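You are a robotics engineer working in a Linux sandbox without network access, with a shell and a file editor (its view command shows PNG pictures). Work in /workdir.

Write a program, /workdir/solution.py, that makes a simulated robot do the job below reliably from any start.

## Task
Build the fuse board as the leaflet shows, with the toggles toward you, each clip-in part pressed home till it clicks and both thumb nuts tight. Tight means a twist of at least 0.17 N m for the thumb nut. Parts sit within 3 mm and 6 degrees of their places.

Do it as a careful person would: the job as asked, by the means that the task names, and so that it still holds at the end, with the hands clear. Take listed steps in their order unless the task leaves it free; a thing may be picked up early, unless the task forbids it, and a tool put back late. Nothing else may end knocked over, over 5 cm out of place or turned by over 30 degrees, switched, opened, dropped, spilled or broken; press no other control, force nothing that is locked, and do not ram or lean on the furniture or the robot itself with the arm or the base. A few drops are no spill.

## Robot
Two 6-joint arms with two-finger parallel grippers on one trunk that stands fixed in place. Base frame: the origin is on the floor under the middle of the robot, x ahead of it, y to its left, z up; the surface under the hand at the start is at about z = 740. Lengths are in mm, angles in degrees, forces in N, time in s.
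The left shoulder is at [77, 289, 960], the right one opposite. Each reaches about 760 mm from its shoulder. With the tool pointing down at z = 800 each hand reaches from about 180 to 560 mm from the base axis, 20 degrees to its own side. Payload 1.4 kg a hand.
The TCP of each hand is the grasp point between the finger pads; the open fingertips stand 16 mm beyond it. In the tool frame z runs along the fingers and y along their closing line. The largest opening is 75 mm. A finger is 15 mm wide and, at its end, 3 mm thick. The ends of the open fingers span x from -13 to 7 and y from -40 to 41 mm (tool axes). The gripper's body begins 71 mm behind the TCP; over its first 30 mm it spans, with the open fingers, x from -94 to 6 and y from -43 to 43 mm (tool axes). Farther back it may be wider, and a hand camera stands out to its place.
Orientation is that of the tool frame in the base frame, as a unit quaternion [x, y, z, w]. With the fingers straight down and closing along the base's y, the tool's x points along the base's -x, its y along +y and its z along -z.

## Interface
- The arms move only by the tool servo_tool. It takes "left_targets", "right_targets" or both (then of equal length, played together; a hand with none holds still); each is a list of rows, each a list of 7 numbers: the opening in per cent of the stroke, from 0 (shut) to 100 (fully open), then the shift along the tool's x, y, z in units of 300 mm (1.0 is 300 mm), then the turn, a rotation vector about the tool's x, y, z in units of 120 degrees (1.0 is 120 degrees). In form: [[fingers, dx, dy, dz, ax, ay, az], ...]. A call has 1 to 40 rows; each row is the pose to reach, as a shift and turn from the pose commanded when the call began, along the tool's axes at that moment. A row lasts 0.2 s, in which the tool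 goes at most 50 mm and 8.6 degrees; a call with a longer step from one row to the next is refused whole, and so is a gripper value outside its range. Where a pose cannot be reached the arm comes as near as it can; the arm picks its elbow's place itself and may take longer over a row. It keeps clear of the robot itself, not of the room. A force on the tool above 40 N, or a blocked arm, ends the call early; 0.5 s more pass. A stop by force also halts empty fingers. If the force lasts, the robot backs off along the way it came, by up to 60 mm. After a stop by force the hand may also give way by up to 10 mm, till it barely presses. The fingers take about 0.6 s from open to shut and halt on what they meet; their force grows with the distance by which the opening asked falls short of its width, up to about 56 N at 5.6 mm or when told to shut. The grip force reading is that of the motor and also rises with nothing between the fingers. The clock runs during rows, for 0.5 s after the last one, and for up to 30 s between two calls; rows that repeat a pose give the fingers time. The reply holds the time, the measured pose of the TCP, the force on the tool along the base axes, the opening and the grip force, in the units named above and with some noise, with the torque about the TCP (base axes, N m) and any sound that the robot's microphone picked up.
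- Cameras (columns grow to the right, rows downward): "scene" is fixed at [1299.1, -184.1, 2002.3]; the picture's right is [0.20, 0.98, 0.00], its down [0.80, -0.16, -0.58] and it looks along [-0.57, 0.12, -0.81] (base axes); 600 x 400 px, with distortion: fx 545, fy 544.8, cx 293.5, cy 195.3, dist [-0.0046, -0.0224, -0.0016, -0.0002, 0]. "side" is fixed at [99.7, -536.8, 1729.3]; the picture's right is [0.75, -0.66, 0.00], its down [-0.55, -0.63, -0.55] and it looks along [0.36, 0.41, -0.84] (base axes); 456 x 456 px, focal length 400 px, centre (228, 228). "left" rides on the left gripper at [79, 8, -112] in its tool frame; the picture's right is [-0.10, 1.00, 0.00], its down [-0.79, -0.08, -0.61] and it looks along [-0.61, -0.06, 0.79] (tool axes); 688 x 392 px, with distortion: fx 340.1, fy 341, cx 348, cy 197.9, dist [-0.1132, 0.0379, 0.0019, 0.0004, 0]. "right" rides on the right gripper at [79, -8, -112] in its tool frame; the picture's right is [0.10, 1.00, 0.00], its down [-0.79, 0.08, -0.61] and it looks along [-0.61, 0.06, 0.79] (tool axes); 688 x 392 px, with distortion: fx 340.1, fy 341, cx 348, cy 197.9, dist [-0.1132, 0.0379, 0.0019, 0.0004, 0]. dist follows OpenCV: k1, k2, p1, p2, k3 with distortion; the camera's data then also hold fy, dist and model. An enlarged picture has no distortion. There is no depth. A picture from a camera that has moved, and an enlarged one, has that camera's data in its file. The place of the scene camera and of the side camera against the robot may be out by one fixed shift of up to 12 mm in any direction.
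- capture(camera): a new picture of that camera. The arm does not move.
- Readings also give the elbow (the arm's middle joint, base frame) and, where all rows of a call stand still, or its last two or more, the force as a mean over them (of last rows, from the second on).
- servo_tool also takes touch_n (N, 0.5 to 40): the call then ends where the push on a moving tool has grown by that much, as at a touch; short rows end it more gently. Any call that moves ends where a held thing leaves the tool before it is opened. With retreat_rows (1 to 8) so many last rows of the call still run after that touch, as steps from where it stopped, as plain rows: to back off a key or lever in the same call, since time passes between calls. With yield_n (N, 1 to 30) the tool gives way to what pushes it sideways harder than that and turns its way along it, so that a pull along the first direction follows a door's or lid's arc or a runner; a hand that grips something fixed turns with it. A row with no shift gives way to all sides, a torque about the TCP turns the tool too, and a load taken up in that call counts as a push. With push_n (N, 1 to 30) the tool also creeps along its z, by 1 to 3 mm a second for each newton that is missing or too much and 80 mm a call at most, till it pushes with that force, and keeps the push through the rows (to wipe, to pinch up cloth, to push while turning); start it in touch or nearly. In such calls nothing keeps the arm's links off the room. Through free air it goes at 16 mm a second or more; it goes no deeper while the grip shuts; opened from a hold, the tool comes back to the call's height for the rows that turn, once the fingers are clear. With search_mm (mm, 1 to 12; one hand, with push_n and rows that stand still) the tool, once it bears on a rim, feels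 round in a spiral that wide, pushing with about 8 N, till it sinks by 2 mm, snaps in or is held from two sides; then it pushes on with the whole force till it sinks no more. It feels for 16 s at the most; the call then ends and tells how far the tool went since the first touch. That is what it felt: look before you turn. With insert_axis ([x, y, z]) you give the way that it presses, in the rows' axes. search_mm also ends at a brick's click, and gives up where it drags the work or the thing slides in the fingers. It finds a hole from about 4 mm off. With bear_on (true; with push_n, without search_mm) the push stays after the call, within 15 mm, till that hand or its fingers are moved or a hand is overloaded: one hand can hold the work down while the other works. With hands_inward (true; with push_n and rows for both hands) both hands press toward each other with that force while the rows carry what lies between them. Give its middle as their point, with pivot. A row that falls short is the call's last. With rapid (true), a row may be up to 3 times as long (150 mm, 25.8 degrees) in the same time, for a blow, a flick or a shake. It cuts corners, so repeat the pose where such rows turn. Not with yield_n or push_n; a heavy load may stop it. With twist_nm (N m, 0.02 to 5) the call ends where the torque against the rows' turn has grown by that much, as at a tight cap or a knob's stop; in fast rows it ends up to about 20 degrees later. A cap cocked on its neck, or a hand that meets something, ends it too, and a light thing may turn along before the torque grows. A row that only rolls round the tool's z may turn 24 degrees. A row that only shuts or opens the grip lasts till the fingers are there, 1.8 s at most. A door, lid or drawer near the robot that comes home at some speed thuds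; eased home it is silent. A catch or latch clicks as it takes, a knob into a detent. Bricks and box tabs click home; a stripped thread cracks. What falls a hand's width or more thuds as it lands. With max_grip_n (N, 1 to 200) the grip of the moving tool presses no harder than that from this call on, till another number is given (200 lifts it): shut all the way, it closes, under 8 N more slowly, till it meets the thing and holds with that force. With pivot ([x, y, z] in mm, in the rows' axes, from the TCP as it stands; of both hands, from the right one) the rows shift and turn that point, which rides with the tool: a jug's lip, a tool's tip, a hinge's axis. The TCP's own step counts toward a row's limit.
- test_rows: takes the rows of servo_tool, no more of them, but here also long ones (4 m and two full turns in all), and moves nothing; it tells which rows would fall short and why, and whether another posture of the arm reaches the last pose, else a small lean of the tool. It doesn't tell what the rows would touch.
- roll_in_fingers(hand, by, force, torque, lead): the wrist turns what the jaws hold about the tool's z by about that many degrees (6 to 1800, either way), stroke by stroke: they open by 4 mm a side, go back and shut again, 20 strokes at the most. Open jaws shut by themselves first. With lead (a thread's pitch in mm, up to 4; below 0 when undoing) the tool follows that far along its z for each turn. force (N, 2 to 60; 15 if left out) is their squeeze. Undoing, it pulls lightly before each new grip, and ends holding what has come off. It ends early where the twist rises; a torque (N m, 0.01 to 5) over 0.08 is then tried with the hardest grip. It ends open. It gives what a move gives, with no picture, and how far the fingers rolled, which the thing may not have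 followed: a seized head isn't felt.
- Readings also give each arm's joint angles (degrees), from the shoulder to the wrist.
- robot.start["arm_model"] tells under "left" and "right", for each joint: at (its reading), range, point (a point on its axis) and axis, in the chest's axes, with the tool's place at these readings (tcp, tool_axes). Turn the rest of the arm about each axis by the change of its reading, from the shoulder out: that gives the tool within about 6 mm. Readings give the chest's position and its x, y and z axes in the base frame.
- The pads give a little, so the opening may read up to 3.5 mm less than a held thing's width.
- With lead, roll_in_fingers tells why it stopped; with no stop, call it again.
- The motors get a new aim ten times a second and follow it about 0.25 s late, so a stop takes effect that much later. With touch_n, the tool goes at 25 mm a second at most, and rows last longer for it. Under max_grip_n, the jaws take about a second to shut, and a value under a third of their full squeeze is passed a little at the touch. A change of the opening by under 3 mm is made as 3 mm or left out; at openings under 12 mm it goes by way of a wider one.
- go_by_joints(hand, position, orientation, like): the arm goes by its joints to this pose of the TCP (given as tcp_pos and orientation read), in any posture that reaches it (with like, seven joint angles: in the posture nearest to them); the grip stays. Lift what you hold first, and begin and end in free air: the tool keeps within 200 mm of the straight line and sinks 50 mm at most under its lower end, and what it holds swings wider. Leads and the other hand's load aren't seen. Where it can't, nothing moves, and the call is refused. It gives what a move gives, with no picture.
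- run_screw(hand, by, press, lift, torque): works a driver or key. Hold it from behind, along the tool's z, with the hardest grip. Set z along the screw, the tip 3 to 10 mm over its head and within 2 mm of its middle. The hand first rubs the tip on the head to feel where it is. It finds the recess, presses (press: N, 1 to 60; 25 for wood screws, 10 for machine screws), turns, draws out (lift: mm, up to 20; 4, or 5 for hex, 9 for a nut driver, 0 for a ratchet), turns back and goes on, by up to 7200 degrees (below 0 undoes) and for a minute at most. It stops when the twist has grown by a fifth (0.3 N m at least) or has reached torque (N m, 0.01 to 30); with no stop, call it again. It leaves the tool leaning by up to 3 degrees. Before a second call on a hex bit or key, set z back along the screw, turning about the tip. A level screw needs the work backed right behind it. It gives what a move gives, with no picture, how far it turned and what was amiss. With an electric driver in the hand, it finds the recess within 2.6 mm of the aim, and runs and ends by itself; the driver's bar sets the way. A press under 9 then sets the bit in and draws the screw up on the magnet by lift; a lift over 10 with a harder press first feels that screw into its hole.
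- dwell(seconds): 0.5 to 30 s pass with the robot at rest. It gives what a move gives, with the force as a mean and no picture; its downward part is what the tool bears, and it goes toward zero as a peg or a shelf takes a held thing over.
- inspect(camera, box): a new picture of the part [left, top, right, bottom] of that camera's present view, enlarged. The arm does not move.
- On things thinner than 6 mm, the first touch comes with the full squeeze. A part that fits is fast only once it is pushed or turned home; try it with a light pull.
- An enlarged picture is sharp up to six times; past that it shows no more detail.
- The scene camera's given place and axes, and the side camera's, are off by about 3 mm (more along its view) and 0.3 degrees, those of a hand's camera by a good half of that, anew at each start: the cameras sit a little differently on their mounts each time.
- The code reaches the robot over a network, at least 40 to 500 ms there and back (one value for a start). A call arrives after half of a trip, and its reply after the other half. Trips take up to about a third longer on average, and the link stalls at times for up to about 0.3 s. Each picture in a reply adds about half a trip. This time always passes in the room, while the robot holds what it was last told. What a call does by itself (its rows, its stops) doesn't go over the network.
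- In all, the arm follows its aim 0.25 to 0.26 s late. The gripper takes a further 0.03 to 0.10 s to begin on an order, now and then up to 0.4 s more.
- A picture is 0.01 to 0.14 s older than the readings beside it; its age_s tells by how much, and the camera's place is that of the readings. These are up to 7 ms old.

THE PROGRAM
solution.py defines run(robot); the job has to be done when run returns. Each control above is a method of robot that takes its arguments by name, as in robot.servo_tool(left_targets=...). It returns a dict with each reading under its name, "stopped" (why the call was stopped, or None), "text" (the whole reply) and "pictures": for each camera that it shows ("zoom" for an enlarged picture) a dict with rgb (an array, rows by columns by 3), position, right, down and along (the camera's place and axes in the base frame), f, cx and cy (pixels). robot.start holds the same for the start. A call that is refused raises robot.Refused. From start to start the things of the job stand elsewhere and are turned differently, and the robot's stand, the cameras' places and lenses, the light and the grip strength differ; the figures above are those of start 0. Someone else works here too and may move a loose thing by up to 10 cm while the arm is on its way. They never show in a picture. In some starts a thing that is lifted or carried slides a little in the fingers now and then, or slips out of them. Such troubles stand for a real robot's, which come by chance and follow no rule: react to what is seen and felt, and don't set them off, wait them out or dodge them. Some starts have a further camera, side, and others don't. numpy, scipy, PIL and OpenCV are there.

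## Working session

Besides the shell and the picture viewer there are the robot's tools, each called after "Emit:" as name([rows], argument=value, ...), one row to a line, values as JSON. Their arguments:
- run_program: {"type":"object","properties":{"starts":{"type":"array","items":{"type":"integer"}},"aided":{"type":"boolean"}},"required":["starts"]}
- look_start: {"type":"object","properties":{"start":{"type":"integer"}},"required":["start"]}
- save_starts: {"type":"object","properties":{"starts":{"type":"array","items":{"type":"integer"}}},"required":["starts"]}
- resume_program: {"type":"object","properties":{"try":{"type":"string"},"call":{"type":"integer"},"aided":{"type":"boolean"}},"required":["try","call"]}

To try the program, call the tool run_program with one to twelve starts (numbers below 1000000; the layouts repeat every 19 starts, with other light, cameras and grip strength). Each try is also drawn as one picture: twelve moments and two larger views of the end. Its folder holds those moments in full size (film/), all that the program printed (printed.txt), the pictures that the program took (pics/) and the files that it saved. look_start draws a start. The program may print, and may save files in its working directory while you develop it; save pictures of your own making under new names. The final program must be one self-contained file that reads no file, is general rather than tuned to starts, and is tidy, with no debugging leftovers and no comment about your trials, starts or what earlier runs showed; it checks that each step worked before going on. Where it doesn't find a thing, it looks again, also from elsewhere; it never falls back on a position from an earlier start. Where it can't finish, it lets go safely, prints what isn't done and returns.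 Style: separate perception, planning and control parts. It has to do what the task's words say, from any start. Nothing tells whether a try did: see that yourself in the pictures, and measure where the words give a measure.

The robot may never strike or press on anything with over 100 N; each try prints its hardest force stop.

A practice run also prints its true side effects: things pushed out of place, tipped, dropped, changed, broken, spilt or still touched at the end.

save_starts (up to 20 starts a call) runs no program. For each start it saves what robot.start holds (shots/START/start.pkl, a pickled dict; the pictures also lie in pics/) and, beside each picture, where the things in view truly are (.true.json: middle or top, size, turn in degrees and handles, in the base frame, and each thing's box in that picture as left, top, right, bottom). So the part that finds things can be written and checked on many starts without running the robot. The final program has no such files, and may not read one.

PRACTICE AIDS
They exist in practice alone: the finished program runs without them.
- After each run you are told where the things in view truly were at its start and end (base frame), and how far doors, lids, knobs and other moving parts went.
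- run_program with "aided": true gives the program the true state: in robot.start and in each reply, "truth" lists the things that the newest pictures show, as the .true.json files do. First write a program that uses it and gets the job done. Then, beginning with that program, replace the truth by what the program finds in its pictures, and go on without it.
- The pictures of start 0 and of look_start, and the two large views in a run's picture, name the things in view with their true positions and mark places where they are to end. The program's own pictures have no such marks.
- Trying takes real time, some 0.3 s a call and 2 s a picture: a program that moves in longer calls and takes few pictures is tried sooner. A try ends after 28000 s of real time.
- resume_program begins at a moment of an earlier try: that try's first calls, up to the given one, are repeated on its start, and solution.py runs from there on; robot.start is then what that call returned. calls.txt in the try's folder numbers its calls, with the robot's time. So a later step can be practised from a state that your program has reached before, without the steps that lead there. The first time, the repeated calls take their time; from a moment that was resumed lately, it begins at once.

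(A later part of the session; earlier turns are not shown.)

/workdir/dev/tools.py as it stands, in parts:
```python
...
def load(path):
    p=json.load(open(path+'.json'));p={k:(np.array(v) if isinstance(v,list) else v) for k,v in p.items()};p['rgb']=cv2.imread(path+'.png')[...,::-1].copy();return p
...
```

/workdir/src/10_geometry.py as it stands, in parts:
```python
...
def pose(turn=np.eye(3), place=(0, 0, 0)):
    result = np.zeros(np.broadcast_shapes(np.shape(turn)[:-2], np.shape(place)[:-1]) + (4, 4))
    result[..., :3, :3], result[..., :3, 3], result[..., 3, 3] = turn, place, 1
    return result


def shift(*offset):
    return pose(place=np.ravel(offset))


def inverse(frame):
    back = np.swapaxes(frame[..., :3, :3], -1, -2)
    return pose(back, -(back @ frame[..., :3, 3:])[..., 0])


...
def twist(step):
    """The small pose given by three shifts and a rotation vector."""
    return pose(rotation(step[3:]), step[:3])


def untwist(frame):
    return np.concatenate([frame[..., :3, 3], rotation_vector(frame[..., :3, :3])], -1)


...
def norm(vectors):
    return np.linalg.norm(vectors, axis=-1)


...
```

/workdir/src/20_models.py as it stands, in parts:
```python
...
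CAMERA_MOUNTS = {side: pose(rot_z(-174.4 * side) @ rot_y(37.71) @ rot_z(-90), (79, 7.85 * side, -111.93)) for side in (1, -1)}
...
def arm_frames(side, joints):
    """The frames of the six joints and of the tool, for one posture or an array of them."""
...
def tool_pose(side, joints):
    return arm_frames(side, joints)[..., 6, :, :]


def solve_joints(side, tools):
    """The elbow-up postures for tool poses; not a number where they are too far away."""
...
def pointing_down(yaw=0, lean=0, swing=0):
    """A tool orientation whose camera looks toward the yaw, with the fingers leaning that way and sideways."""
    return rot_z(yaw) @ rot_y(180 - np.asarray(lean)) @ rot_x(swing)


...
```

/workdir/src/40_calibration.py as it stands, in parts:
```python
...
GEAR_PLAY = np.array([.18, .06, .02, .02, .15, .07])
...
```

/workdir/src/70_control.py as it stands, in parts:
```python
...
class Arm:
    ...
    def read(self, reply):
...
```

```bash
cd /workdir && cat src/70_control.py src/75_eyes.py src/80_job.py; cat dev/hooks.py dev/exp7.py dev/tools.py dev/build.sh
```

```text
# ======================================================================================
# Control: one arm
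# ======================================================================================

ROW_TIME = .2
AIM_LIMITS = JOINT_LIMITS + [.3, -.3] - np.outer(np.arange(6) == 2, (6, 0))
FAST, STEADY, SLOW = 200, 90, 25        # mm per second


class Friction:
    """How far each joint's aim must lead for it to move: a band whose middle and half width are learnt."""

    def __init__(self):
        self.band = np.array([[0, .3], [-.2, 1.45], [-.2, 1.05], [0, 1.2], [0, 1], [0, .78]])
        self.doubt = np.tile(np.eye(2) * .04, (6, 1, 1))

    def lead(self, ways):
        return self.band[:, 0] + ways * self.band[:, 1]

    def drift(self, middle, width=0):
        self.doubt[:, 0, 0] += np.square(middle)
        self.doubt[:, 1, 1] += np.square(width)

    def learn(self, joint, way, lead, noise):
        row = np.array([1, way])
        gain = self.doubt[joint] @ row / (row @ self.doubt[joint] @ row + noise ** 2)
        self.band[joint] += gain * np.clip(lead - row @ self.band[joint], -1.5, 1.5)
        self.doubt[joint] -= np.outer(gain, row @ self.doubt[joint])


def reading_of(reply, name):
    return pose(Rotation.from_quat(reply[f'{name}_orientation']).as_matrix(), reply[f'{name}_tcp_pos'])


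class Arm:
    """An arm with soft, sticky joints. 'Joints' are true angles, 'motors' their readings, 'aim' their command."""

    def __init__(self, robot, name, calibration):
        self.robot, self.name, self.side, self.calibration = robot, name, SIDES[name], calibration
        self.friction = Friction()
        self.motors, self.slack = None, np.zeros(6)
        self.read(robot.start)
        self.aim, self.aim_known = self.motors.copy(), False
        self.opening, self.squeeze = STROKE, 200
        self.home = solve_joints(self.side, pose(pointing_down(20 * self.side), (290, 400 * self.side, 985)))
        self.held = None

    def read(self, reply):
        motors = np.array(reply[f'{self.name}_joint angles'], float)[[0, 1, 3, 4, 5, 6]]
        place = tool_pose(self.side, motors)[:3, 3]
        slopes = jacobian(self.side, motors, place)[:3]
        motors += slopes.T @ np.linalg.solve(slopes @ slopes.T + 9 * np.eye(3), reply[f'{self.name}_tcp_pos'] - place)
        if self.motors is not None:
            self.slack = np.clip(self.slack + (motors - self.motors) / np.maximum(GEAR_PLAY, .1), -1, 1)
        self.motors, self.reply, self.width = motors, reply, reply[f'{self.name}_width']

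    @property
    def joints(self):
        offsets, play, _ = self.calibration.part(self.side)
        return self.motors + offsets - play * self.slack

    @property
    def tool(self):
        return tool_pose(self.side, self.joints)

    @property
    def camera(self):
        return self.tool @ self.calibration.part(self.side)[2]

    @property
    def limits(self):
        return JOINT_LIMITS + self.calibration.part(self.side)[0][:, None]

    def body(self):
        """The placed shapes that make up the arm."""
        return arm_links(self.side, self.joints) + [(hand_shape(round(self.width)), self.tool)]

    def posture(self, tool):
        joints = solve_joints(self.side, tool)
        if not np.all(joint_margins(joints, self.limits) > 0):
            raise Trouble(f'the {self.name} hand cannot reach a pose')
        return joints

    def sighted(self, view):
        """Give a picture of the hand's camera its true pose. Its own readings are the newest."""
        self.motors = solve_joints(self.side, view.frame @ inverse(CAMERA_MOUNTS[self.side]))
        view.frame = self.camera
        view.blockers = [(hand_in_view(round(self.width + (2 if self.held else 0))), self.tool)]

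    def anchor(self):
        """Make the command known again by naming a pose outright; only in free air."""
        tool = tool_pose(self.side, self.motors)
        try:
            self.read(self.robot.go_by_joints(hand=self.name, position=tool[:3, 3].tolist(),
                                              orientation=Rotation.from_matrix(tool[:3, :3]).as_quat().tolist(),
                                              like=np.insert(self.motors, 2, 0).tolist()))
        except self.robot.Refused:
            return
        self.aim, self.aim_known = solve_joints(self.side, tool), True

    def send(self, aims, openings=None, **options):
        """Play a list of aims as rows. Returns all that the robot said."""
        openings = np.broadcast_to(self.opening if openings is None else openings, len(aims))
        rows, last = [], self.aim
        for aim, opening in zip(np.clip(aims, *AIM_LIMITS.T), openings):
            step = untwist(inverse(tool_pose(self.side, last)) @ tool_pose(self.side, aim))
            count = int(max(norm(step[:3]) / 46, norm(step[3:]) / 8)) + 1
            rows += [(between, opening) for between in np.linspace(last, aim, count + 1)[1:]]
            last = aim
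        said = ''
        while rows:
            tools = inverse(tool_pose(self.side, self.aim)) @ tool_pose(self.side, [aim for aim, _ in rows[:40]])
            steps = untwist(tools)
            count = np.argmax(np.r_[norm(steps[:, 3:]) > 115, True] | np.r_[norm(steps[:, :3]) > 290, True])
            batch, rows = rows[:count], rows[count:]
            targets = np.c_[[opening / STROKE * 100 for _, opening in batch], steps[:count, :3] / 300, steps[:count, 3:] / 120]
            self.read(self.robot.servo_tool(**{f'{self.name}_targets': targets.tolist()}, **options))
            self.aim, self.opening = batch[-1]
            said += self.reply['text']
            if self.reply['stopped']:
                self.aim, self.aim_known = self.motors.copy(), False
                raise Trouble(self.reply['stopped'])
        return said

    def aims_along(self, path, speed):
        """Aims that carry the joints through some postures, and the way that each joint goes last."""
        path = np.vstack([self.joints, *path])
        dense = np.vstack([path[:1]] + [np.linspace(a, b, int(np.abs(b - a).max() / 3) + 2)[1:] for a, b in zip(path, path[1:])])
        tools = tool_pose(self.side, dense)
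        steps = untwist(inverse(tools[:-1]) @ tools[1:])
        lengths = np.r_[0, np.cumsum(np.max([norm(steps[:, :3]), 5.5 * norm(steps[:, 3:]), 5 * np.abs(np.diff(dense, axis=0)).max(1)], 0))]
        count = int(lengths[-1] / speed / ROW_TIME) + 1
        pace = np.r_[.6, np.ones(count), (.6, .3, .12) if speed > SLOW else ()]
        marks = np.cumsum(pace) / pace.sum() * lengths[-1]
        goals = np.transpose([np.interp(marks, lengths, column) for column in dense.T])
        offsets, play, _ = self.calibration.part(self.side)
        aims, ways, farthest, run = [], np.zeros(6), path[0].copy(), np.zeros(6)
        for goal in goals:
            moves = ((goal - farthest) * ways > 0) | (np.abs(goal - farthest) > .1)
            turned = np.where(moves, np.sign(goal - farthest), ways)
            run = np.where(turned == ways, run, 0) + np.abs(goal - farthest) * moves
            ways, farthest = turned, np.where(moves, goal, farthest)
            lead = self.friction.lead(ways) + play * ways - offsets
            if not aims:
                aims.append(np.where(ways != 0, path[0] + lead, self.aim))
            aims.append(np.where(ways != 0, farthest + lead, self.aim))
        return aims + aims[-1:], ways * (run > .5)

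    def follow(self, path, speed=FAST, opening=None, free=True):
        """Go through some postures; in free air, learn from where the joints come to rest."""
        before = self.motors
        aims, ways = self.aims_along(path, speed)
        said = self.send(aims, opening)
        travel = min(np.abs(self.motors - before).max(), 40)
        self.friction.drift(.04 + .004 * travel, .02 + .002 * travel)
        self.slack = np.where(ways != 0, ways, self.slack)
        for joint in np.nonzero(ways * free)[0]:
            self.friction.learn(joint, ways[joint], self.aim[joint] - self.motors[joint], .06 if speed <= SLOW else .15)
        return said

    def line(self, tool, start=None):
        """Postures along the straight way to a tool pose."""
        start = self.tool if start is None else start
        step = untwist(inverse(start) @ tool)
        count = int(max(norm(step[:3]) / 20, norm(step[3:]) / 8)) + 1
        return [self.posture(start @ twist(step * share)) for share in np.arange(1, count + 1) / count]

    def move(self, tool, speed=STEADY, **options):
        return self.follow(self.line(tool), speed, **options)

    def settle(self, tool, run_up, tolerance=.6, tries=4, point=(0, 0, 0)):
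        """Come to rest at a pose exactly. Joints at rest jump when they start, so each try takes a run-up."""
        goal = self.posture(tool)
        back = np.nan_to_num(solve_joints(self.side, shift(run_up) @ tool) - goal)
        back = np.where(back < 0, -1, 1) * np.maximum(np.abs(back), .8)
        for _ in range(tries):
            miss = untwist(shift(-np.array(point)) @ inverse(tool) @ self.tool @ shift(point))
            if norm(miss[:3]) < tolerance and norm(miss[3:]) < tolerance:
                break
            self.follow([goal + back], STEADY, free=False)
            self.follow([goal], SLOW)

    def grip(self, opening, squeeze=None):
        """Move the fingers alone."""
        options = {} if squeeze in (None, self.squeeze) else {'max_grip_n': squeeze}
        self.squeeze = squeeze or self.squeeze
        return self.send([self.aim] * 4, opening, **options)

    def lean(self, force, point):
        """The change of aim that makes the tool push with a force at a point."""
        return jacobian(self.side, self.joints, point)[:3].T @ force / JOINT_STIFFNESS * 180 / np.pi


# ======================================================================================
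# Control: the cameras
# ======================================================================================

WORK_AREA = np.array([(x, y, TABLE) for x in np.linspace(230, 800, 20) for y in np.linspace(-600, 600, 41)])


def cube_round(point, radius):
    return point + radius * np.vstack([np.eye(3), -np.eye(3)])


class Cameras:
    """Takes pictures and gives each its true pose, its colour balance and what of the robot hides its sight."""

    def __init__(self, robot, arms):
        self.robot, self.arms = robot, {arm.name: arm for arm in arms}
        self.wide = {name: View(picture) for name, picture in robot.start['pictures'].items()}
        self.fixed = [name for name in self.wide if name not in self.arms]
        self.corrections = {name: np.eye(4) for name in self.fixed}
        self.balances = {name: wood_balance(view, WORK_AREA) for name, view in self.wide.items()}

    def take(self, name, points=None, closest=4):
        """A picture, enlarged round some points if they are given."""
        wide, arm = self.wide[name], self.arms.get(name)
        if arm:
            wide.frame = arm.camera
        box = None if points is None else wide.box_round(points, closest)
        if box is None or box[2] - box[0] > .85 * wide.size[0]:
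            view = View(self.robot.capture(camera=name)['pictures'][name])
        else:
            view = View(self.robot.inspect(camera=name, box=box)['pictures']['zoom'])
        view.balance = self.balances[name]
        if arm:
            arm.sighted(view)
        else:
            view.frame = self.corrections[name] @ view.frame
        view.blockers += [thing for other in self.arms.values() if other is not arm for thing in other.body()]
        return view


# ======================================================================================
# The job
# ======================================================================================

@dataclass(eq=False)
class Part:
    kind: Kind
    frame: np.ndarray
    seated: bool = False

    @property
    def middle(self):
        return apply(self.frame, self.kind.shape.middle)


class Job:
    def __init__(self, robot):
        self.calibration = Calibration(pose(rot_z(-90), (480, 0, TABLE)))
        self.arms = [Arm(robot, name, self.calibration) for name in SIDES]
        self.cameras = Cameras(robot, self.arms)
        self.leaflet = pose(rot_z(-90), (620, 0, TABLE))
        self.parts = []

    @property
    def board(self):
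        return self.calibration.board

    def other(self, arm):
        return self.arms[arm is self.arms[0]]

    def obstacles(self, without=None):
        return ([(BOARD_HULL, self.board), (LEAFLET_HULL, self.leaflet), (TRUNK, np.eye(4))]
                + [(part.kind.hull, part.frame) for part in self.parts if part is not without])

    def scenery(self, without=None):
        return [(BOARD, self.board), (LEAFLET, self.leaflet)] + [(part.kind.shape, part.frame) for part in self.parts if part is not without]

    def travel(self, arm, posture, opening=None):
        part, grip = arm.held or (None, None)
        load = part and apply(inverse(grip), part.kind.skin)
        obstacles = self.obstacles(part) + self.other(arm).body()
        arm.follow(plan_route(arm, arm.joints, posture, max(arm.width, opening or 0), obstacles, load), opening=opening)

    def park(self, arm):
        if np.abs(arm.joints - arm.home).max() > 8:
            self.travel(arm, arm.home)

    def sight_board(self, arm, view, doubt):
        """Fit the board in a hand's picture and let that improve the calibration."""
        fit = fit_pose(view, BOARD, self.board, doubt * np.array([9, 9, 9, 2.5, 2.5, 2.5]), pivot=view.frame)
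        fit = fit_pose(view, BOARD, fit.frame, (3, 3, 3, 1, 1, 1), pivot=fit.frame, count=600)
        if fit.score > .4 and fit.points > 150:
            self.calibration.add(arm.side, arm.motors, arm.slack, view.frame, fit)
            return True
        return False

    def calibrate(self):
        for arm in self.arms:
            arm.anchor()
            self.park(arm)
        view = self.cameras.take('scene', cube_round(np.array([480, 0, TABLE]), 330))
        fit = find_board(view)
        self.calibration.first_board = pose(rot_z(heading(fit.frame[:3, 0])), (*fit.frame[:2, 3], TABLE))
        for arm in self.arms:
            eyes, seen = [], 0
            while seen < 6 and len(eyes) < 10:
                target = self.board[:3, 3] + 20 * Z
                self.travel(arm, plan_viewpoint(arm, target, max(220, 340 - 30 * seen), self.obstacles(), eyes))
                view = self.cameras.take(arm.name)
                eyes.append(view.frame[:3, 3])
                seen += self.sight_board(arm, view, max(.25, 1 / (1 + seen)))
            self.park(arm)
        for name in self.cameras.fixed:
            view = self.cameras.take(name, apply(self.board, BOARD.corners))
            fit = fit_pose(view, BOARD, self.board, (8, 8, 8, .3, .3, .3), pivot=self.board)
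            self.cameras.corrections[name] = self.board @ inverse(fit.frame)


# ---------------- development hooks ----------------
import pickle,time,sys,traceback
np.set_printoptions(precision=1,suppress=True,linewidth=220)
_DBG=open('dbg.txt','w',buffering=1)
def dbg(*a): print(*a,file=_DBG)
LOG=[];STATE={'n':0,'truth':{}}
def dump(view):
    return dict(png=cv2.imencode('.png',view.raw)[1],f=view.f,centre=view.centre,valid=cv2.imencode('.png',view.valid)[1],frame=view.frame,balance=view.balance,size=view.size,margin=view.margin,
                blockers=[([(s.paint,s.corners) for s in sh.solids],fr) for sh,fr in view.blockers],name=getattr(view,'name',''))
def overlay(view,things,tag):
    im=np.clip(view.raw[...,::-1]*view.balance[::-1]*115,0,255).astype('u1')
    for (shape,frame),col in zip(things,[(0,0,255),(0,255,0),(255,0,255)]*9):
        try: o=Outline(view,shape,frame)
        except Exception: continue
        for p in o.pixels: cv2.circle(im,tuple(np.round(p*16).astype(int)),10,col,-1,cv2.LINE_AA,4)
    STATE['n']+=1;cv2.putText(im,tag,(4,im.shape[0]-6),0,.5,(0,255,255),1);cv2.imwrite('v%03d.jpg'%STATE['n'],im);return STATE['n']
def wrap(cls,name,after=None,before=None):
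    old=getattr(cls,name) if not isinstance(cls,dict) else cls[name]
    def new(*a,**k):
        if before: before(*a,**k)
        r=old(*a,**k)
        if after: after(r,*a,**k)
        return r
    if isinstance(cls,dict): cls[name]=new
    else: setattr(cls,name,new)
def _take(v,self,name,*a,**k): v.name=name
wrap(Cameras,'take',_take)
def save(): pickle.dump(LOG,open('log.pkl','wb'))
def _add(r,self,side,motors,slack,camera,fit):
    dbg('sight',side,'%.2f'%fit.score,fit.points,'miss',untwist(inverse(PRE[0])@fit.frame),'q',motors.round(0));LOG.append(('sight',side,motors,slack,camera,fit.frame,fit.information,fit.score))
PRE=[0]
def _pre(self,*a): PRE[0]=self.board
wrap(Calibration,'add',_add,_pre)
def _sb(r,self,arm,view,doubt):
    LOG.append(('calview',dump(view),r,arm.motors))
    if not r: dbg('no sight',overlay(view,[(BOARD,self.board)],'fail'))
wrap(Job,'sight_board',_sb)
def _fol(r,self,path,*a,**k): dbg('   follow',self.name,'miss',np.round(self.joints-path[-1],2).tolist(),'t',self.reply['time_s'])
wrap(Arm,'follow',_fol)
def _fb(r,view): dbg('board',r.score,r.frame[:3,3])
wrap(globals(),'find_board',_fb)
def run(robot):
    J=Job(robot);truth={}
    try:
        J.calibrate()
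        dbg('board',J.board[:3,3],heading(J.board[:3,0]),[untwist(c) for c in J.cameras.corrections.values()]);dbg(J.calibration.values)
        LOG.append(('board',J.board,J.calibration.values))
        for name in J.cameras.fixed:
            for x in (370,660):
                for y in (-400,0,400):
                    LOG.append(('survey',dump(J.cameras.take(name,np.array([(x+a,y+b,740+c) for a in (-170,170) for b in (-230,230) for c in (0,70)]),6))))
        for arm in J.arms:
            for az,out,z,yaw,lean in ((25,250,1040,0,8),(-5,260,1080,0,14),(-35,280,1080,0,14),(-10,330,960,70,-10),(10,330,960,-70,-10),(-20,400,1030,30,14)):
                p=np.r_[(60,300*arm.side)+out*np.array([np.cos(np.radians(az)),arm.side*np.sin(np.radians(az))]),z]
                q=solve_joints(arm.side,pose(pointing_down((az+yaw)*arm.side,lean),p))
                if joint_margins(q,arm.limits).min()<1: dbg('skip',az,q);continue
                J.travel(arm,q);LOG.append(('survey',dump(J.cameras.take(arm.name))))
            J.park(arm)
    finally: save()
import pickle,json,sys,time,glob,os
for _f in sorted(glob.glob('/workdir/src/*.py')): exec(compile(open(_f).read(),_f,'exec'))
np.set_printoptions(precision=2,suppress=True,linewidth=200)
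sys.path.insert(0,'/workdir/dev');from mont import mont
def load(path):
    p=json.load(open(path+'.json'));p={k:(np.array(v) if isinstance(v,list) else v) for k,v in p.items()};p['rgb']=cv2.imread(path+'.png')[...,::-1].copy();return p
def draw(view,outs,scale=2,gain=1.4,crop=False):
    im=cv2.resize(np.clip(view.raw[...,::-1]*gain,0,255).astype('u1'),None,fx=scale,fy=scale,interpolation=cv2.INTER_CUBIC)
    for o in outs:
        for p,w in zip(o.pixels,o.weights): cv2.circle(im,tuple(np.round(((p+.5)*scale-.5)*16).astype(int)),14,(0,0,255) if w==1 else (255,0,255),-1,cv2.LINE_AA,4)
    if crop:
        P=np.vstack([o.pixels for o in outs])*scale;a=np.maximum(P.min(0)-20,0).astype(int);b=(P.max(0)+20).astype(int);im=im[a[1]:b[1],a[0]:b[0]]
    return im
def wire(im,view,shape,T,col=(0,0,255),scale=1):
    P=apply(T,shape.corners)
    for a,b in shape.ends:
        S=np.linspace(P[a],P[b],12);S=S[apply(inverse(view.frame),S)[:,2]>20]
        if len(S)>1: cv2.polylines(im,[np.round(((view.project(S)+.5)*scale-.5)*16).astype(np.int32)],False,col,1,cv2.LINE_AA,4)
def em(J,off,st,w,prior,x0,sigmas):
    x=np.zeros(J.shape[1])
    for s in sigmas:
        d=off-(J@x)[:,None];k=st*np.exp(-.5*(d/s)**2);t=k.sum(1);W=w*t/(t+.15)/s**2*.3
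        r=(k*d).sum(1)/(t+1e-9)
        x=x+np.linalg.solve((J.T*W)@J+np.diag(prior),J.T@(W*r)-prior*(x+x0))
    return x,np.sum(w*t)/w.sum(),(J.T*W)@J
def coarse(view,shape,T,sig,blur,reach=14,n=4000,others=()):
    o=Outline(view,shape,T,others,count=300);piv=T@shift(shape.middle);J=o.motion(T,piv)
    R=o.responses(reach,blur);R=R**2/(R**2+.15**2)*o.weights[:,None]
    rng=np.random.default_rng(0);xs=rng.normal(size=(n,6))*sig
    for it in range(5):
        idx=np.clip(np.round(xs@J.T/blur).astype(int)+reach,0,2*reach);sc=R[np.arange(len(J)),idx].sum(1)
        best=xs[np.argsort(-sc)[:40]];xs=np.vstack([best,np.repeat(best,30,0)+rng.normal(size=(1200,6))*np.array(sig)*.35*.7**it])
    return piv@twist(best[0])@inverse(piv)@T
def refine(view,shape,T,sig,steps=((2,8),(1,6),(1,4)),others=()):
    for blur,reach in steps:
        o=Outline(view,shape,T,others);piv=T@shift(shape.middle);J=o.motion(T,piv)
        x,sc,H=em(J,*o.candidates(reach,blur),o.weights,1/np.array(sig,float)**2,np.zeros(6),np.geomspace(reach*blur/2.5,blur*.8,10))
        T=piv@twist(x)@inverse(piv)@T
    return T,sc
def bundle(build,p,views,Ts,free,steps,sig=(20,20,20,3,3,3),count=900,psig=3.):
    for blur,reach in steps:
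        shape=build(p);dV=[(build({**p,k:p[k]+.01}).corners-shape.corners)/.01 for k in free]
        Js,offs,sts,ws=[],[],[],[];n=len(free)
        for i,(v,T) in enumerate(zip(views,Ts)):
            o=Outline(v,shape,T,count=count);Jp=o.motion(T,T);e=shape.ends[o.edge]
            J=np.zeros((len(Jp),n+6*len(views)));J[:,n+6*i:n+6*i+6]=Jp
            for k,d in enumerate(dV): J[:,k]=np.sum(Jp[:,:3]*(d[e[:,0]]*(1-o.share[:,None])+d[e[:,1]]*o.share[:,None]),1)
            a,b=o.candidates(reach,blur);Js.append(J);offs.append(a);sts.append(b);ws.append(o.weights)
        prior=1/np.r_[np.full(n,psig),np.tile(sig,len(views))]**2
        x,sc,H=em(np.vstack(Js),np.vstack(offs),np.vstack(sts),np.concatenate(ws),prior,0,np.geomspace(reach*blur/2.5,blur*.9,12))
        p={**p,**{k:p[k]+x[i] for i,k in enumerate(free)}};Ts=[T@twist(x[n+6*i:n+6*i+6]) for i,T in enumerate(Ts)]
    sd=np.sqrt(np.diag(np.linalg.inv(H+np.diag(prior))))
    print('score %.2f'%sc,' '.join('%s=%.2f(%.2f)'%(k,p[k],sd[i]) for i,k in enumerate(free)))
    return p,Ts
def undump(d):
    v=View.__new__(View);v.raw=cv2.imdecode(d['png'],1);v.valid=cv2.imdecode(d['valid'],0);v.slopes={}
    for k in ('f','centre','frame','balance','size','margin','name'): setattr(v,k,d[k])
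    v.blockers=[(Shape([Solid(p,*np.split(c,2)) for p,c in sh]),fr) for sh,fr in d['blockers']];return v
def bgr(v,g=115): return np.clip(v.raw[...,::-1]*v.balance[::-1]*g,0,255).astype('u1')
def truth(s):
    T={}
    for f in glob.glob(f'/workdir/shots/{s%19}/pics/*.true.json'):
        for t in json.load(open(f))['things']: T[(t['name'],*t['centre'])]=t
    return list(T.values())
DATA={1:'011_start1',**{s:'012_start%d'%s for s in (0,3,4,7,8,9,10,14,15,17)}}
def survey_data(s):
    L=pickle.load(open(f'/workdir/runs/{DATA[s]}/log.pkl','rb'))
    return [undump(e[1]) for e in L if e[0]=='survey'],[e for e in L if e[0]=='board'][0][1]
KINDS=list(dict.fromkeys(k for k,_ in ASSEMBLY));COUNT={k:sum(a is k for a,_ in ASSEMBLY) for k in KINDS}
def true_of(s,kind):
    w=kind.name.split();return [t for t in truth(s) if w[0] in t['name'] and w[-1] in t['name']]
#!/bin/bash
# build.sh [extra files]: solution.py = src/*.py + extras
cd /workdir; cat src/*.py "$@" > solution.py; python3 -m py_compile solution.py && wc -l solution.py
```

```bash
cd /workdir && cat dev/ana11.py dev/ana12.py dev/trueboard.py; ls /tmp/sets.pkl; cat dev/det.py
```

```text
exec(open('/workdir/dev/tools.py').read())
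import kin
TB=pickle.load(open('dev/trueboard.pkl','rb'));TB={s:pose(rot_z(-90),np.r_[np.round((T[:2,3]-[35,0])/50)*50+[35,0],740]) for s,T in TB.items()}
AX=JOINT_AXES
def grav(side,q):
    F=arm_frames(side,q);ms=[(1,(0,0,132),1.3),(2,(-60,0,120),1.),(3,(0,0,40),.45),(4,(0,0,20),.35),(5,(10,0,50),.8)];tau=np.zeros(6)
    for j in range(6):
        ax=F[j][:3,AX[j]]*joint_signs(side)[j]
        for l,c,m in ms:
            if l>=j: tau[j]+=ax@np.cross((apply(F[l],c)-F[j][:3,3])/1000,[0,0,-9.81*m])
    return tau
SETS={}
for s in DATA:
    for e in pickle.load(open(f'/workdir/runs/{DATA[s]}/log.pkl','rb')):
        if e[0]=='sight': SETS.setdefault((s,e[1]),[]).append((e[2],e[3],inverse(e[4])@e[5],grav(e[1],e[2])))
O=pickle.load(open('dev/ana6.pkl','rb'))
for s in (1,10):
    L=pickle.load(open(f'/workdir/runs/006_start{s}/log.pkl','rb'))
    for r in O[s][1]:
        if r['sc']>.42 and r['q'][0]>-5:
            side=SIDES[r['h']];q=solve_joints(side,r['cam']@inverse(CAMERA_MOUNTS[side]))
            e=[e for e in L if e[0]=='go' and e[1]==r['h'] and np.allclose(kin.joints(e[3],r['h']),r['q'])][0]
            SETS[s,side].append((q,np.clip((kin.ik(r['h'],e[2])-q)/[.25,1,1,1,1,.7],-1,1),inverse(r['cam'])@r['T'],grav(side,q)))
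pickle.dump((SETS,TB),open('/tmp/sets.pkl','wb'))
exec(open('/workdir/dev/tools.py').read())
from scipy.optimize import least_squares
SETS,TB=pickle.load(open('/tmp/sets.pkl','rb'))
GR=dict(off=[3]*6,mount=[2,2,2,.2,.2,.2],play=[.1]*6,base=[8,8,8,.5,.5,.01],grav=[.001,.2,.3,1,1,1],scale=[.02]*6,f=[.02],link=[3,3,3,3])
def res(p,side,rows,B):
    q,sl,seen,g=map(np.array,zip(*rows));z=np.zeros(6)
    qq=q+p.get('off',z)-(GEAR_PLAY+p.get('play',z))*sl+p.get('grav',z)*g+p.get('scale',z)*(q-[0,30,90,45,90,0])
    F=arm_frames(side,qq);T=F[:,6].copy()
    if 'link' in p:
        for l,k in zip(p['link'],(1,2,3,5)): T[:,:3,3]+=l*F[:,k,:3,2]
    seen=seen.copy()
    if 'f' in p: seen[:,2,3]*=1+p['f'][0]
    b=shift(60,300*side,960);b=b@twist(p.get('base',z))@inverse(b)
    return untwist(inverse(B)@b@T@CAMERA_MOUNTS[side]@twist(p.get('mount',z))@seen)
def fit(key,names):
    sig=np.concatenate([GR[n] for n in names]);un=lambda x:dict(zip(names,np.split(x*sig,np.cumsum([len(GR[n]) for n in names])[:-1])))
    o=least_squares(lambda x:np.r_[(res(un(x),key[1],SETS[key],TB[key[0]])/[.5,.6,.7,.25,.25,.15]).ravel(),x],np.zeros(len(sig)))
    return un(o.x),res(un(o.x),key[1],SETS[key],TB[key[0]]),o.cost*2
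if __name__=='__main__':
  for extra in ([],['base'],['grav'],['scale'],['f'],['link'],['base','f'],['base','grav']):
    R=[fit(k,['off','mount','play']+extra) for k in SETS]
    print(extra,'chi2 %.0f'%sum(r[2] for r in R),'n',sum(r[1].size for r in R),np.vstack([r[1] for r in R]).std(0))
    for n in extra or ['mount']: print('    ',n,'mean',np.mean([r[0][n] for r in R],0).round(3).tolist(),'sd',np.std([r[0][n] for r in R],0).round(3).tolist())
exec(open('/workdir/dev/det.py').read().split("if __name__")[0])
from scipy.optimize import least_squares
OUT={}
for s in DATA:
    V,B=survey_data(s);S=swatches([v for v in V if v.name in('scene','side')],B);A=[];T=[]
    for k in KINDS:
        tr=true_of(s,k)
        if not tr or k is HOOD: continue
        for sc,F in best(k,S,n=COUNT[k]):
            m=apply(F,k.shape.middle);t=min(tr,key=lambda t:norm(m-t['centre']))
            if norm(m-t['centre'])>35: continue
            ms=[]
            for w in S:
                v=w.view
                if w.at(m)==UNSEEN or not v.covers(v.project(m)): continue
                f=fit_pose(v,k.shape,F,(3,3,.1,.1,.1,4),count=150)
                if f.score>.45: ms.append(apply(f.frame,k.shape.middle))
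            if ms: A.append(np.median(ms,0));T.append(t['centre'])
    A=np.array(A);T=np.array(T)
    G=lambda p:pose(rot_z(p[2]),(*p[:2],0))
    o=least_squares(lambda p:(apply(G(p),A)-T)[:,:2].ravel(),np.zeros(3),loss='soft_l1');Bt=G(o.x)@B
    OUT[s]=pose(rot_z(heading(Bt[:3,0])),(*Bt[:2,3],740));print(s,len(A),'med res %.1f'%np.median(abs(o.fun)),Bt[:2,3],'%.2f'%heading(Bt[:3,0]),'calib',B[:2,3],'%.2f'%heading(B[:3,0]),flush=True)
pickle.dump(OUT,open('/workdir/dev/trueboard.pkl','wb'))
/tmp/sets.pkl
exec(open('/workdir/dev/tools.py').read())
AREA=((190,850),(-620,620))
def swatches(V,B,extra=()):
    S=[]
    for v in V:
        known=[(BOARD_HULL,B),(TRUNK,np.eye(4)),*extra]
        P=WORK_AREA[Swatch(v,known).at(WORK_AREA)!=UNSEEN]
        if len(P)>30: v.balance=wood_balance(v,P)
        S.append(Swatch(v,known))
    return S
def best(kind,S,area=AREA,n=None):
    c=sorted([r for t in templates_of(kind) for r in t.search(S,area)],key=lambda r:-r[0]);out=[]
    for sc,T in c:
        if all(norm(apply(T,kind.shape.middle)-apply(U,kind.shape.middle))>kind.shape.radius*.5+8 for _,U in out): out.append((sc,T))
    return out[:n]
if __name__=='__main__':
  OUT={}
  for s in map(int,sys.argv[1:]):
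    V,B=survey_data(s);t=time.time();S=swatches(V,B)
    sc,LF=best(LEAFLET,S,((650,950),(-200,200)))[0];print(s,'leaflet %.2f'%sc,LF[:3,3]-B[:3,3],round(heading(LF[:3,0])),end=' ');found=[(LEAFLET,LF)]
    for w in S: w.hide([(LEAFLET.shape,LF)])
    for k in [HOOD]+[k for k in KINDS if k is not HOOD]:
        r=best(k,S,n=COUNT[k]+1);tr=true_of(s,k);txt=[]
        for i,(sc,T) in enumerate(r):
            m=apply(T,k.shape.middle);e=min([norm(m-t['centre']) for t in tr]) if tr else -1
            txt.append('%d'%(sc*100)+(('(%d%s)'%(e,'!!!'*int(e>12)) if tr else '') if i<COUNT[k] else ''))
            if i<COUNT[k] and e<12: found.append((k,T))
        if k is HOOD:
            for w in S: w.hide([(HOOD.hull,r[0][1])])
        print(k.name[:2]+k.name.split()[-1][:2],'/'.join(txt),end=' ')
    print('%.0fs'%(time.time()-t));pickle.dump([(k.name,T) for k,T in found],open(f'/tmp/found{s}.pkl','wb'))
```

View /workdir/start0/pics/000_scene.png

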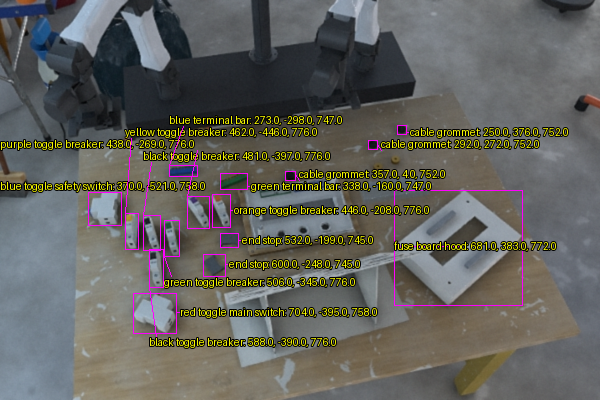

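```bash
cd /workdir && cat > dev/ana13.py <<'EOF'
exec(open('/workdir/dev/tools.py').read())
from scipy.optimize import least_squares
SETS,TB=pickle.load(open('/tmp/sets.pkl','rb'))
GR=dict(off=[3]*6,mount=[2,2,2,.2,.2,.2],play=[.1]*6,base=[8,8,8],tilt=[.5,.5,.01],grav=[.001,.2,.3,1,1,1],f=[.02],s1=[8]*3,s2=[8]*3,s3=[8]*3,s4=[8]*3,s5=[8]*3,s6=[8]*3,tcp=[1,1,1])
def res(p,side,rows,B):
    q,sl,seen,g=map(np.array,zip(*rows));z=np.zeros(6)
    qq=q+p.get('off',z)-(GEAR_PLAY+p.get('play',z))*sl+p.get('grav',z)*g
    F=arm_frames(side,qq);T=F[:,6].copy()
    for k in range(6):
        if 's%d'%(k+1) in p: T[:,:3,3]+=F[:,k,:3,:3]@p['s%d'%(k+1)]
    seen=seen.copy()
    if 'f' in p: seen[:,2,3]*=1+p['f'][0]
    b=shift(60,300*side,960);b=b@twist(np.r_[p.get('base',z[:3]),p.get('tilt',z[:3])])@inverse(b)
    return untwist(inverse(B)@b@T@CAMERA_MOUNTS[side]@twist(p.get('mount',z))@seen)
def fit(key,names):
    sig=np.concatenate([GR[n] for n in names]);un=lambda x:dict(zip(names,np.split(x*sig,np.cumsum([len(GR[n]) for n in names])[:-1])))
    o=least_squares(lambda x:np.r_[(res(un(x),key[1],SETS[key],TB[key[0]])/[.5,.6,.7,.25,.25,.15]).ravel(),x],np.zeros(len(sig)))
    return un(o.x),res(un(o.x),key[1],SETS[key],TB[key[0]]),o.cost*2
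if __name__=='__main__':
  for extra in ([],['base'],['base','tilt'],['s1'],['s3'],['s4'],['s5'],['s6'],['base','s4'],['base','grav'],['base','f']):
    R=[fit(k,['off','mount','play']+extra) for k in SETS]
    print(extra,'chi2 %.0f'%sum(r[2] for r in R),'n',sum(r[1].size for r in R),np.vstack([r[1] for r in R]).std(0))
    for n in extra or ['mount']: print('    ',n,'mean',np.mean([r[0][n] for r in R],0).round(3).tolist(),'sd',np.std([r[0][n] for r in R],0).round(3).tolist())
  for k in SETS:
    p=fit(k,['off','mount','play','base'])[0];print(k,len(SETS[k]),p['off'].round(1),p['base'].round(1))
EOF
python3 dev/ana13.py
```

```text
[] chi2 2423 n 1092 [0.96 0.89 1.2  0.25 0.28 0.12]
     mount mean [-0.123, 1.335, 1.021, -0.042, 0.025, 0.026] sd [2.292, 1.047, 3.764, 0.157, 0.202, 0.167]
['base'] chi2 663 n 1092 [0.39 0.37 0.46 0.18 0.17 0.1 ]
     base mean [2.472, -0.849, 1.867] sd [8.799, 3.868, 2.366]
['base', 'tilt'] chi2 433 n 1092 [0.33 0.32 0.35 0.15 0.09 0.07]
     base mean [2.841, -0.522, 1.367] sd [8.635, 3.102, 2.261]
     tilt mean [0.041, -0.387, 0.0] sd [0.216, 0.241, 0.0]
['s1'] chi2 1396 n 1092 [0.81 0.64 0.61 0.19 0.19 0.12]
     s1 mean [1.29, -0.403, 3.293] sd [6.145, 2.744, 3.032]
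['s3'] chi2 1692 n 1092 [0.92 0.75 0.71 0.21 0.22 0.12]
     s3 mean [-0.775, -0.51, 0.789] sd [3.143, 2.714, 2.221]
['s4'] chi2 1795 n 1092 [0.79 0.59 1.18 0.2  0.22 0.11]
     s4 mean [-1.521, -0.351, -2.247] sd [3.621, 2.59, 2.002]
['s5'] chi2 1760 n 1092 [0.83 0.69 1.16 0.2  0.21 0.12]
     s5 mean [-2.646, -0.71, 0.884] sd [3.829, 2.766, 4.252]
['s6'] chi2 2287 n 1092 [0.95 0.9  1.2  0.25 0.28 0.12]
     s6 mean [-1.82, -0.163, -0.136] sd [2.49, 2.298, 3.369]
['base', 's4'] chi2 597 n 1092 [0.35 0.34 0.47 0.17 0.15 0.1 ]
     base mean [3.166, -0.761, 1.343] sd [8.887, 2.946, 2.103]
     s4 mean [0.687, -0.189, -0.944] sd [1.554, 1.931, 1.483]
['base', 'grav'] chi2 601 n 1092 [0.37 0.34 0.42 0.18 0.16 0.1 ]
     base mean [2.33, -0.699, 1.199] sd [8.609, 3.682, 2.19]
     grav mean [-0.0, 0.013, 0.048, 0.084, -0.248, -0.022] sd [0.0, 0.044, 0.085, 0.151, 0.294, 0.088]
['base', 'f'] chi2 643 n 1092 [0.36 0.36 0.48 0.18 0.17 0.1 ]
     base mean [2.198, -0.68, 1.9] sd [8.418, 3.567, 2.352]
     f mean [0.001] sd [0.005]
(1, 1) 19 [-0.9  0.4 -0.1  3.3 -1.4 -0.9] [10.9 -0.3 -2.4]
(1, -1) 19 [ 0.3  0.2  0.5  4.3  1.2 -0.5] [20.1  1.5 -1.1]
(0, 1) 6 [-0.1  0.3  1.1 -0.3  1.  -0.9] [ 1.6 -3.9  5.8]
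(0, -1) 6 [-0.8 -0.6  2.1  1.5  0.6 -0.9] [13.5 10.   0.3]
(3, 1) 6 [-0.5  0.7 -0.2  3.9 -0.5  1.3] [12.6 -1.3 -1.1]
(3, -1) 6 [ 0.3  0.5 -0.3 -2.   0.8  1.2] [-10.4  -0.9   3.8]
(4, 1) 6 [-1.   0.6  0.4 -0.7 -0.6 -5. ] [-5.6 -7.8  4.1]
(4, -1) 6 [-0.3 -0.2  0.5 -0.4 -0.8 -0.8] [0.3 1.6 2.5]
(7, 1) 6 [-0.6  0.1  0.6  2.3 -0.9 -0.9] [10.7 -2.5  2. ]
(7, -1) 6 [-0.7  0.1  0.5 -0.5 -2.2 -3.7] [-1.   0.7  1.4]
(8, 1) 6 [-0.3 -0.3  0.7 -2.2  0.1  0.6] [-7.3 -3.1  1.9]
(8, -1) 6 [-0.8 -0.3  1.5 -0.  -1.2  2.3] [5.6 2.4 2.2]
(9, 1) 6 [-1.3  0.2  0.2 -2.8 -1.5  0.4] [-13.3  -4.2   3.1]
(9, -1) 6 [ 0.1  0.7 -0.3 -0.7  0.9 -3.6] [-4.6  4.4  2.8]
(10, 1) 19 [-0.4 -0.   1.2  0.2  0.7 -2.8] [ 5.1 -6.2  4.1]
(10, -1) 17 [-0.2  0.   0.8 -1.6  0.7  4.3] [-3.6  0.6  5.3]
(14, 1) 6 [-0.9  1.1 -0.1  0.4 -0.3 -3.8] [-3.4 -1.3  0.8]
(14, -1) 6 [-0.3 -0.1  0.8 -1.   0.   1.9] [-1.2  1.8  3.2]
(15, 1) 6 [-0.5  0.8  0.3  5.1  2.3  1.6] [16.5 -6.8 -3.7]
(15, -1) 6 [-0.1  0.5 -0.1  2.7 -0.   1.1] [ 9.8 -0.6  0. ]
(17, 1) 6 [-0.2 -0.4  1.1 -0.8  0.3  0.8] [ 1.  -3.6  2.7]
(17, -1) 6 [ 0.1  0.4  0.3 -0.8  1.1  2.4] [-3.   0.8  3.3]
```

```bash
cd /workdir && cat > dev/ana14.py <<'EOF'
exec(open('/workdir/dev/ana13.py').read().split("if __name__")[0])
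P={k:fit(k,['off','mount','play','base','tilt'])[0] for k in SETS}
def err(k,q):
    p=P[k];side=k[1];b=shift(60,300*side,960);b=b@twist(np.r_[p['base'],p['tilt']])@inverse(b)
    return ((b@tool_pose(side,q+p['off']))[:3,3]-tool_pose(side,q)[:3,3])
E=[]
for k in SETS:
    st=pickle.load(open(f'shots/{k[0]}/start.pkl','rb'));n='left' if k[1]>0 else 'right'
    q=np.array(st[n+'_joint angles'])[[0,1,3,4,5,6]];E.append(err(k,q));print(k,q.round(0),np.round(st[n+'_tcp_pos']),E[-1].round(1),P[k]['tilt'].round(2),P[k]['off'].round(1))
print(np.mean(E,0),np.std(E,0))
best=[]
for x in range(200,600,50):
  for y in range(-100,500,100):
    for z in (760,850,950,1050):
        E=np.array([err(k,solve_joints(k[1],pose(pointing_down(),(x,y*k[1],z)))) for k in SETS])
        if np.isfinite(E).all(): best.append((norm(E.std(0)),x,y,z,E.mean(0),E.std(0)))
for b in sorted(best,key=lambda b:b[0])[:6]+sorted(best,key=lambda b:b[0])[-2:]: print(b)
EOF
python3 dev/ana14.py
```

```text
(1, 1) [42. 12. 82. 85. 90. 41.] [ 262.   81. 1018.] [ 0.1  7.4 -2.5] [ 0.31 -0.84  0.  ] [-0.6  0.9 -0.3  3.3 -1.7 -0.4]
(1, -1) [-40.   5.  99.  76.  90. -39.] [ 241. -487.  982.] [ 4.2 11.9  1.8] [-0.42 -0.61  0.  ] [ 0.5  0.6  0.2  4.4  1.  -0.2]
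(0, 1) [32. 17. 83. 79. 89. 31.] [314. 108. 988.] [ 0.8  1.1 -0.6] [ 0.02 -0.54 -0.  ] [ 0.2  0.7  1.  -0.3  1.  -0.5]
(0, -1) [-35.   6.  98.  77.  91. -34.] [ 255. -471.  983.] [-1.2 14.  -2.8] [-0.14 -0.32 -0.  ] [-0.6 -0.5  2.   1.5  0.5 -0.6]
(3, 1) [48. 24. 74. 82. 91. 47.] [274.  21. 989.] [ 3.7  9.2 -2.1] [-0.16 -0.33  0.  ] [-0.4  1.1 -0.3  3.8 -0.5  1.3]
(3, -1) [-46.   4.  99.  77.  90. -46.] [ 216. -511.  984.] [-4.  -8.7  0.9] [ 0.17 -0.32  0.  ] [ 0.3  0.8 -0.4 -2.1  0.8  1.2]
(4, 1) [-19.   7.  96.  78.  91. -18.] [297. 399. 984.] [-2.6 -1.   1.2] [ 0.26 -0.65  0.  ] [-0.6  0.9  0.4 -0.7 -0.8 -4.4]
(4, -1) [-48.   2. 101.  76.  90. -47.] [ 206. -512.  986.] [0.6 1.7 0.5] [ 0.03 -0.09 -0.  ] [-0.3 -0.1  0.5 -0.4 -0.8 -0.8]
(7, 1) [42. 12. 90. 77. 91. 41.] [264.  81. 987.] [2.  5.7 0.9] [ 0.01 -0.26  0.  ] [-0.5  0.4  0.5  2.2 -0.9 -0.8]
(7, -1) [-39.   5.  99.  77.  91. -39.] [ 241. -487.  984.] [ 2.5  0.5 -1.3] [-0.15 -0.21 -0.  ] [-0.6  0.1  0.5 -0.6 -2.2 -3.4]
(8, 1) [-26.   6.  97.  78.  91. -25.] [279. 431. 986.] [-2.4  0.4 -1.2] [ 0.01 -0.12  0.  ] [-0.2 -0.2  0.7 -2.2  0.1  0.7]
(8, -1) [12.  8. 94. 77. 89. 12.] [ 322. -230.  987.] [-0.3  3.  -1.7] [ 0.02 -0.25 -0.  ] [-0.7 -0.1  1.5 -0.  -1.3  2.4]
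(9, 1) [41. 10. 84. 85. 91. 40.] [ 259.   93. 1019.] [ -3.1 -10.9  -0.2] [ 0.41 -0.37  0.  ] [-1.   0.2  0.3 -2.8 -1.6  0.9]
(9, -1) [-32.   6.  97.  77.  90. -31.] [ 271. -456.  983.] [-2.  -2.6  0.5] [ 0.03 -0.12  0.  ] [ 0.1  0.8 -0.3 -0.7  0.9 -3.5]
(10, 1) [47. 23. 74. 81. 91. 46.] [274.  23. 990.] [ 3.4  2.1 -2.4] [ 0.23 -0.91  0.  ] [-0.1  0.7  1.   0.2  0.4 -2.3]
(10, -1) [ 0. 10. 92. 77. 89. -1.] [ 338. -298.  987.] [0.6 1.6 0.3] [-0.23 -0.82  0.  ] [ 0.1  0.6  0.6 -1.5  0.5  4.8]
(14, 1) [45. 19. 81. 80. 91. 44.] [272.  47. 988.] [-1.   4.7 -4.6] [ 0.23 -0.27  0.  ] [-0.6  1.2 -0.1  0.4 -0.4 -3.4]
(14, -1) [-45.   4.  99.  77.  90. -45.] [ 219. -507.  984.] [-1.5  1.6 -0.5] [-0.01 -0.32 -0.  ] [-0.2  0.2  0.7 -1.  -0.   2. ]
(15, 1) [-20.   7.  98.  77.  91. -20.] [293. 406. 979.] [-5.3 -8.4  1. ] [ 0.49 -0.24  0.  ] [-0.2  0.6  0.5  5.   2.2  2.1]
(15, -1) [  6.   0. 103.  76.  90.   6.] [ 291. -269.  986.] [-0.8 -0.9  1. ] [-0.21 -0.05 -0.  ] [-0.   0.4 -0.   2.7 -0.1  1.2]
(17, 1) [33. 18. 82. 80. 90. 32.] [316. 107. 988.] [ 0.6 -2.5 -0.6] [ 0.01 -0.48  0.  ] [-0.   0.   1.1 -0.8  0.3  1. ]
(17, -1) [-38.   5.  98.  77.  90. -37.] [ 250. -479.  983.] [-1.4 -1.5  0.4] [-0.02 -0.41  0.  ] [ 0.2  0.8  0.2 -0.9  1.   2.6]
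[-0.32  1.29 -0.54] [2.44 6.02 1.58]
(np.float64(2.553814241073839), 400, 300, 950, array([-1.01,  0.34, -0.03]), array([1.27, 1.86, 1.19]))
(np.float64(2.6013353850908034), 450, 300, 950, array([-0.75,  0.45, -0.08]), array([1.38, 1.75, 1.34]))
(np.float64(2.6453332064839725), 400, 300, 1050, array([0.03, 0.27, 0.14]), array([1.35, 1.93, 1.21]))
(np.float64(2.6523548817377343), 350, 300, 950, array([-1.15,  0.23,  0.04]), array([1.25, 2.04, 1.15]))
(np.float64(2.6884504481138576), 400, 300, 850, array([-1.87,  0.41,  0.14]), array([1.51, 1.87, 1.2 ]))
(np.float64(2.690174649925359), 350, 300, 1050, array([-0.18,  0.16,  0.12]), array([1.22, 2.12, 1.13]))
(np.float64(10.912582464021602), 200, -100, 850, array([ 2.96,  1.33, -3.13]), array([5.4 , 9.04, 2.86]))
(np.float64(11.588390523940422), 200, -100, 760, array([ 3.05,  1.54, -2.9 ]), array([5.39, 9.84, 2.9 ]))
```

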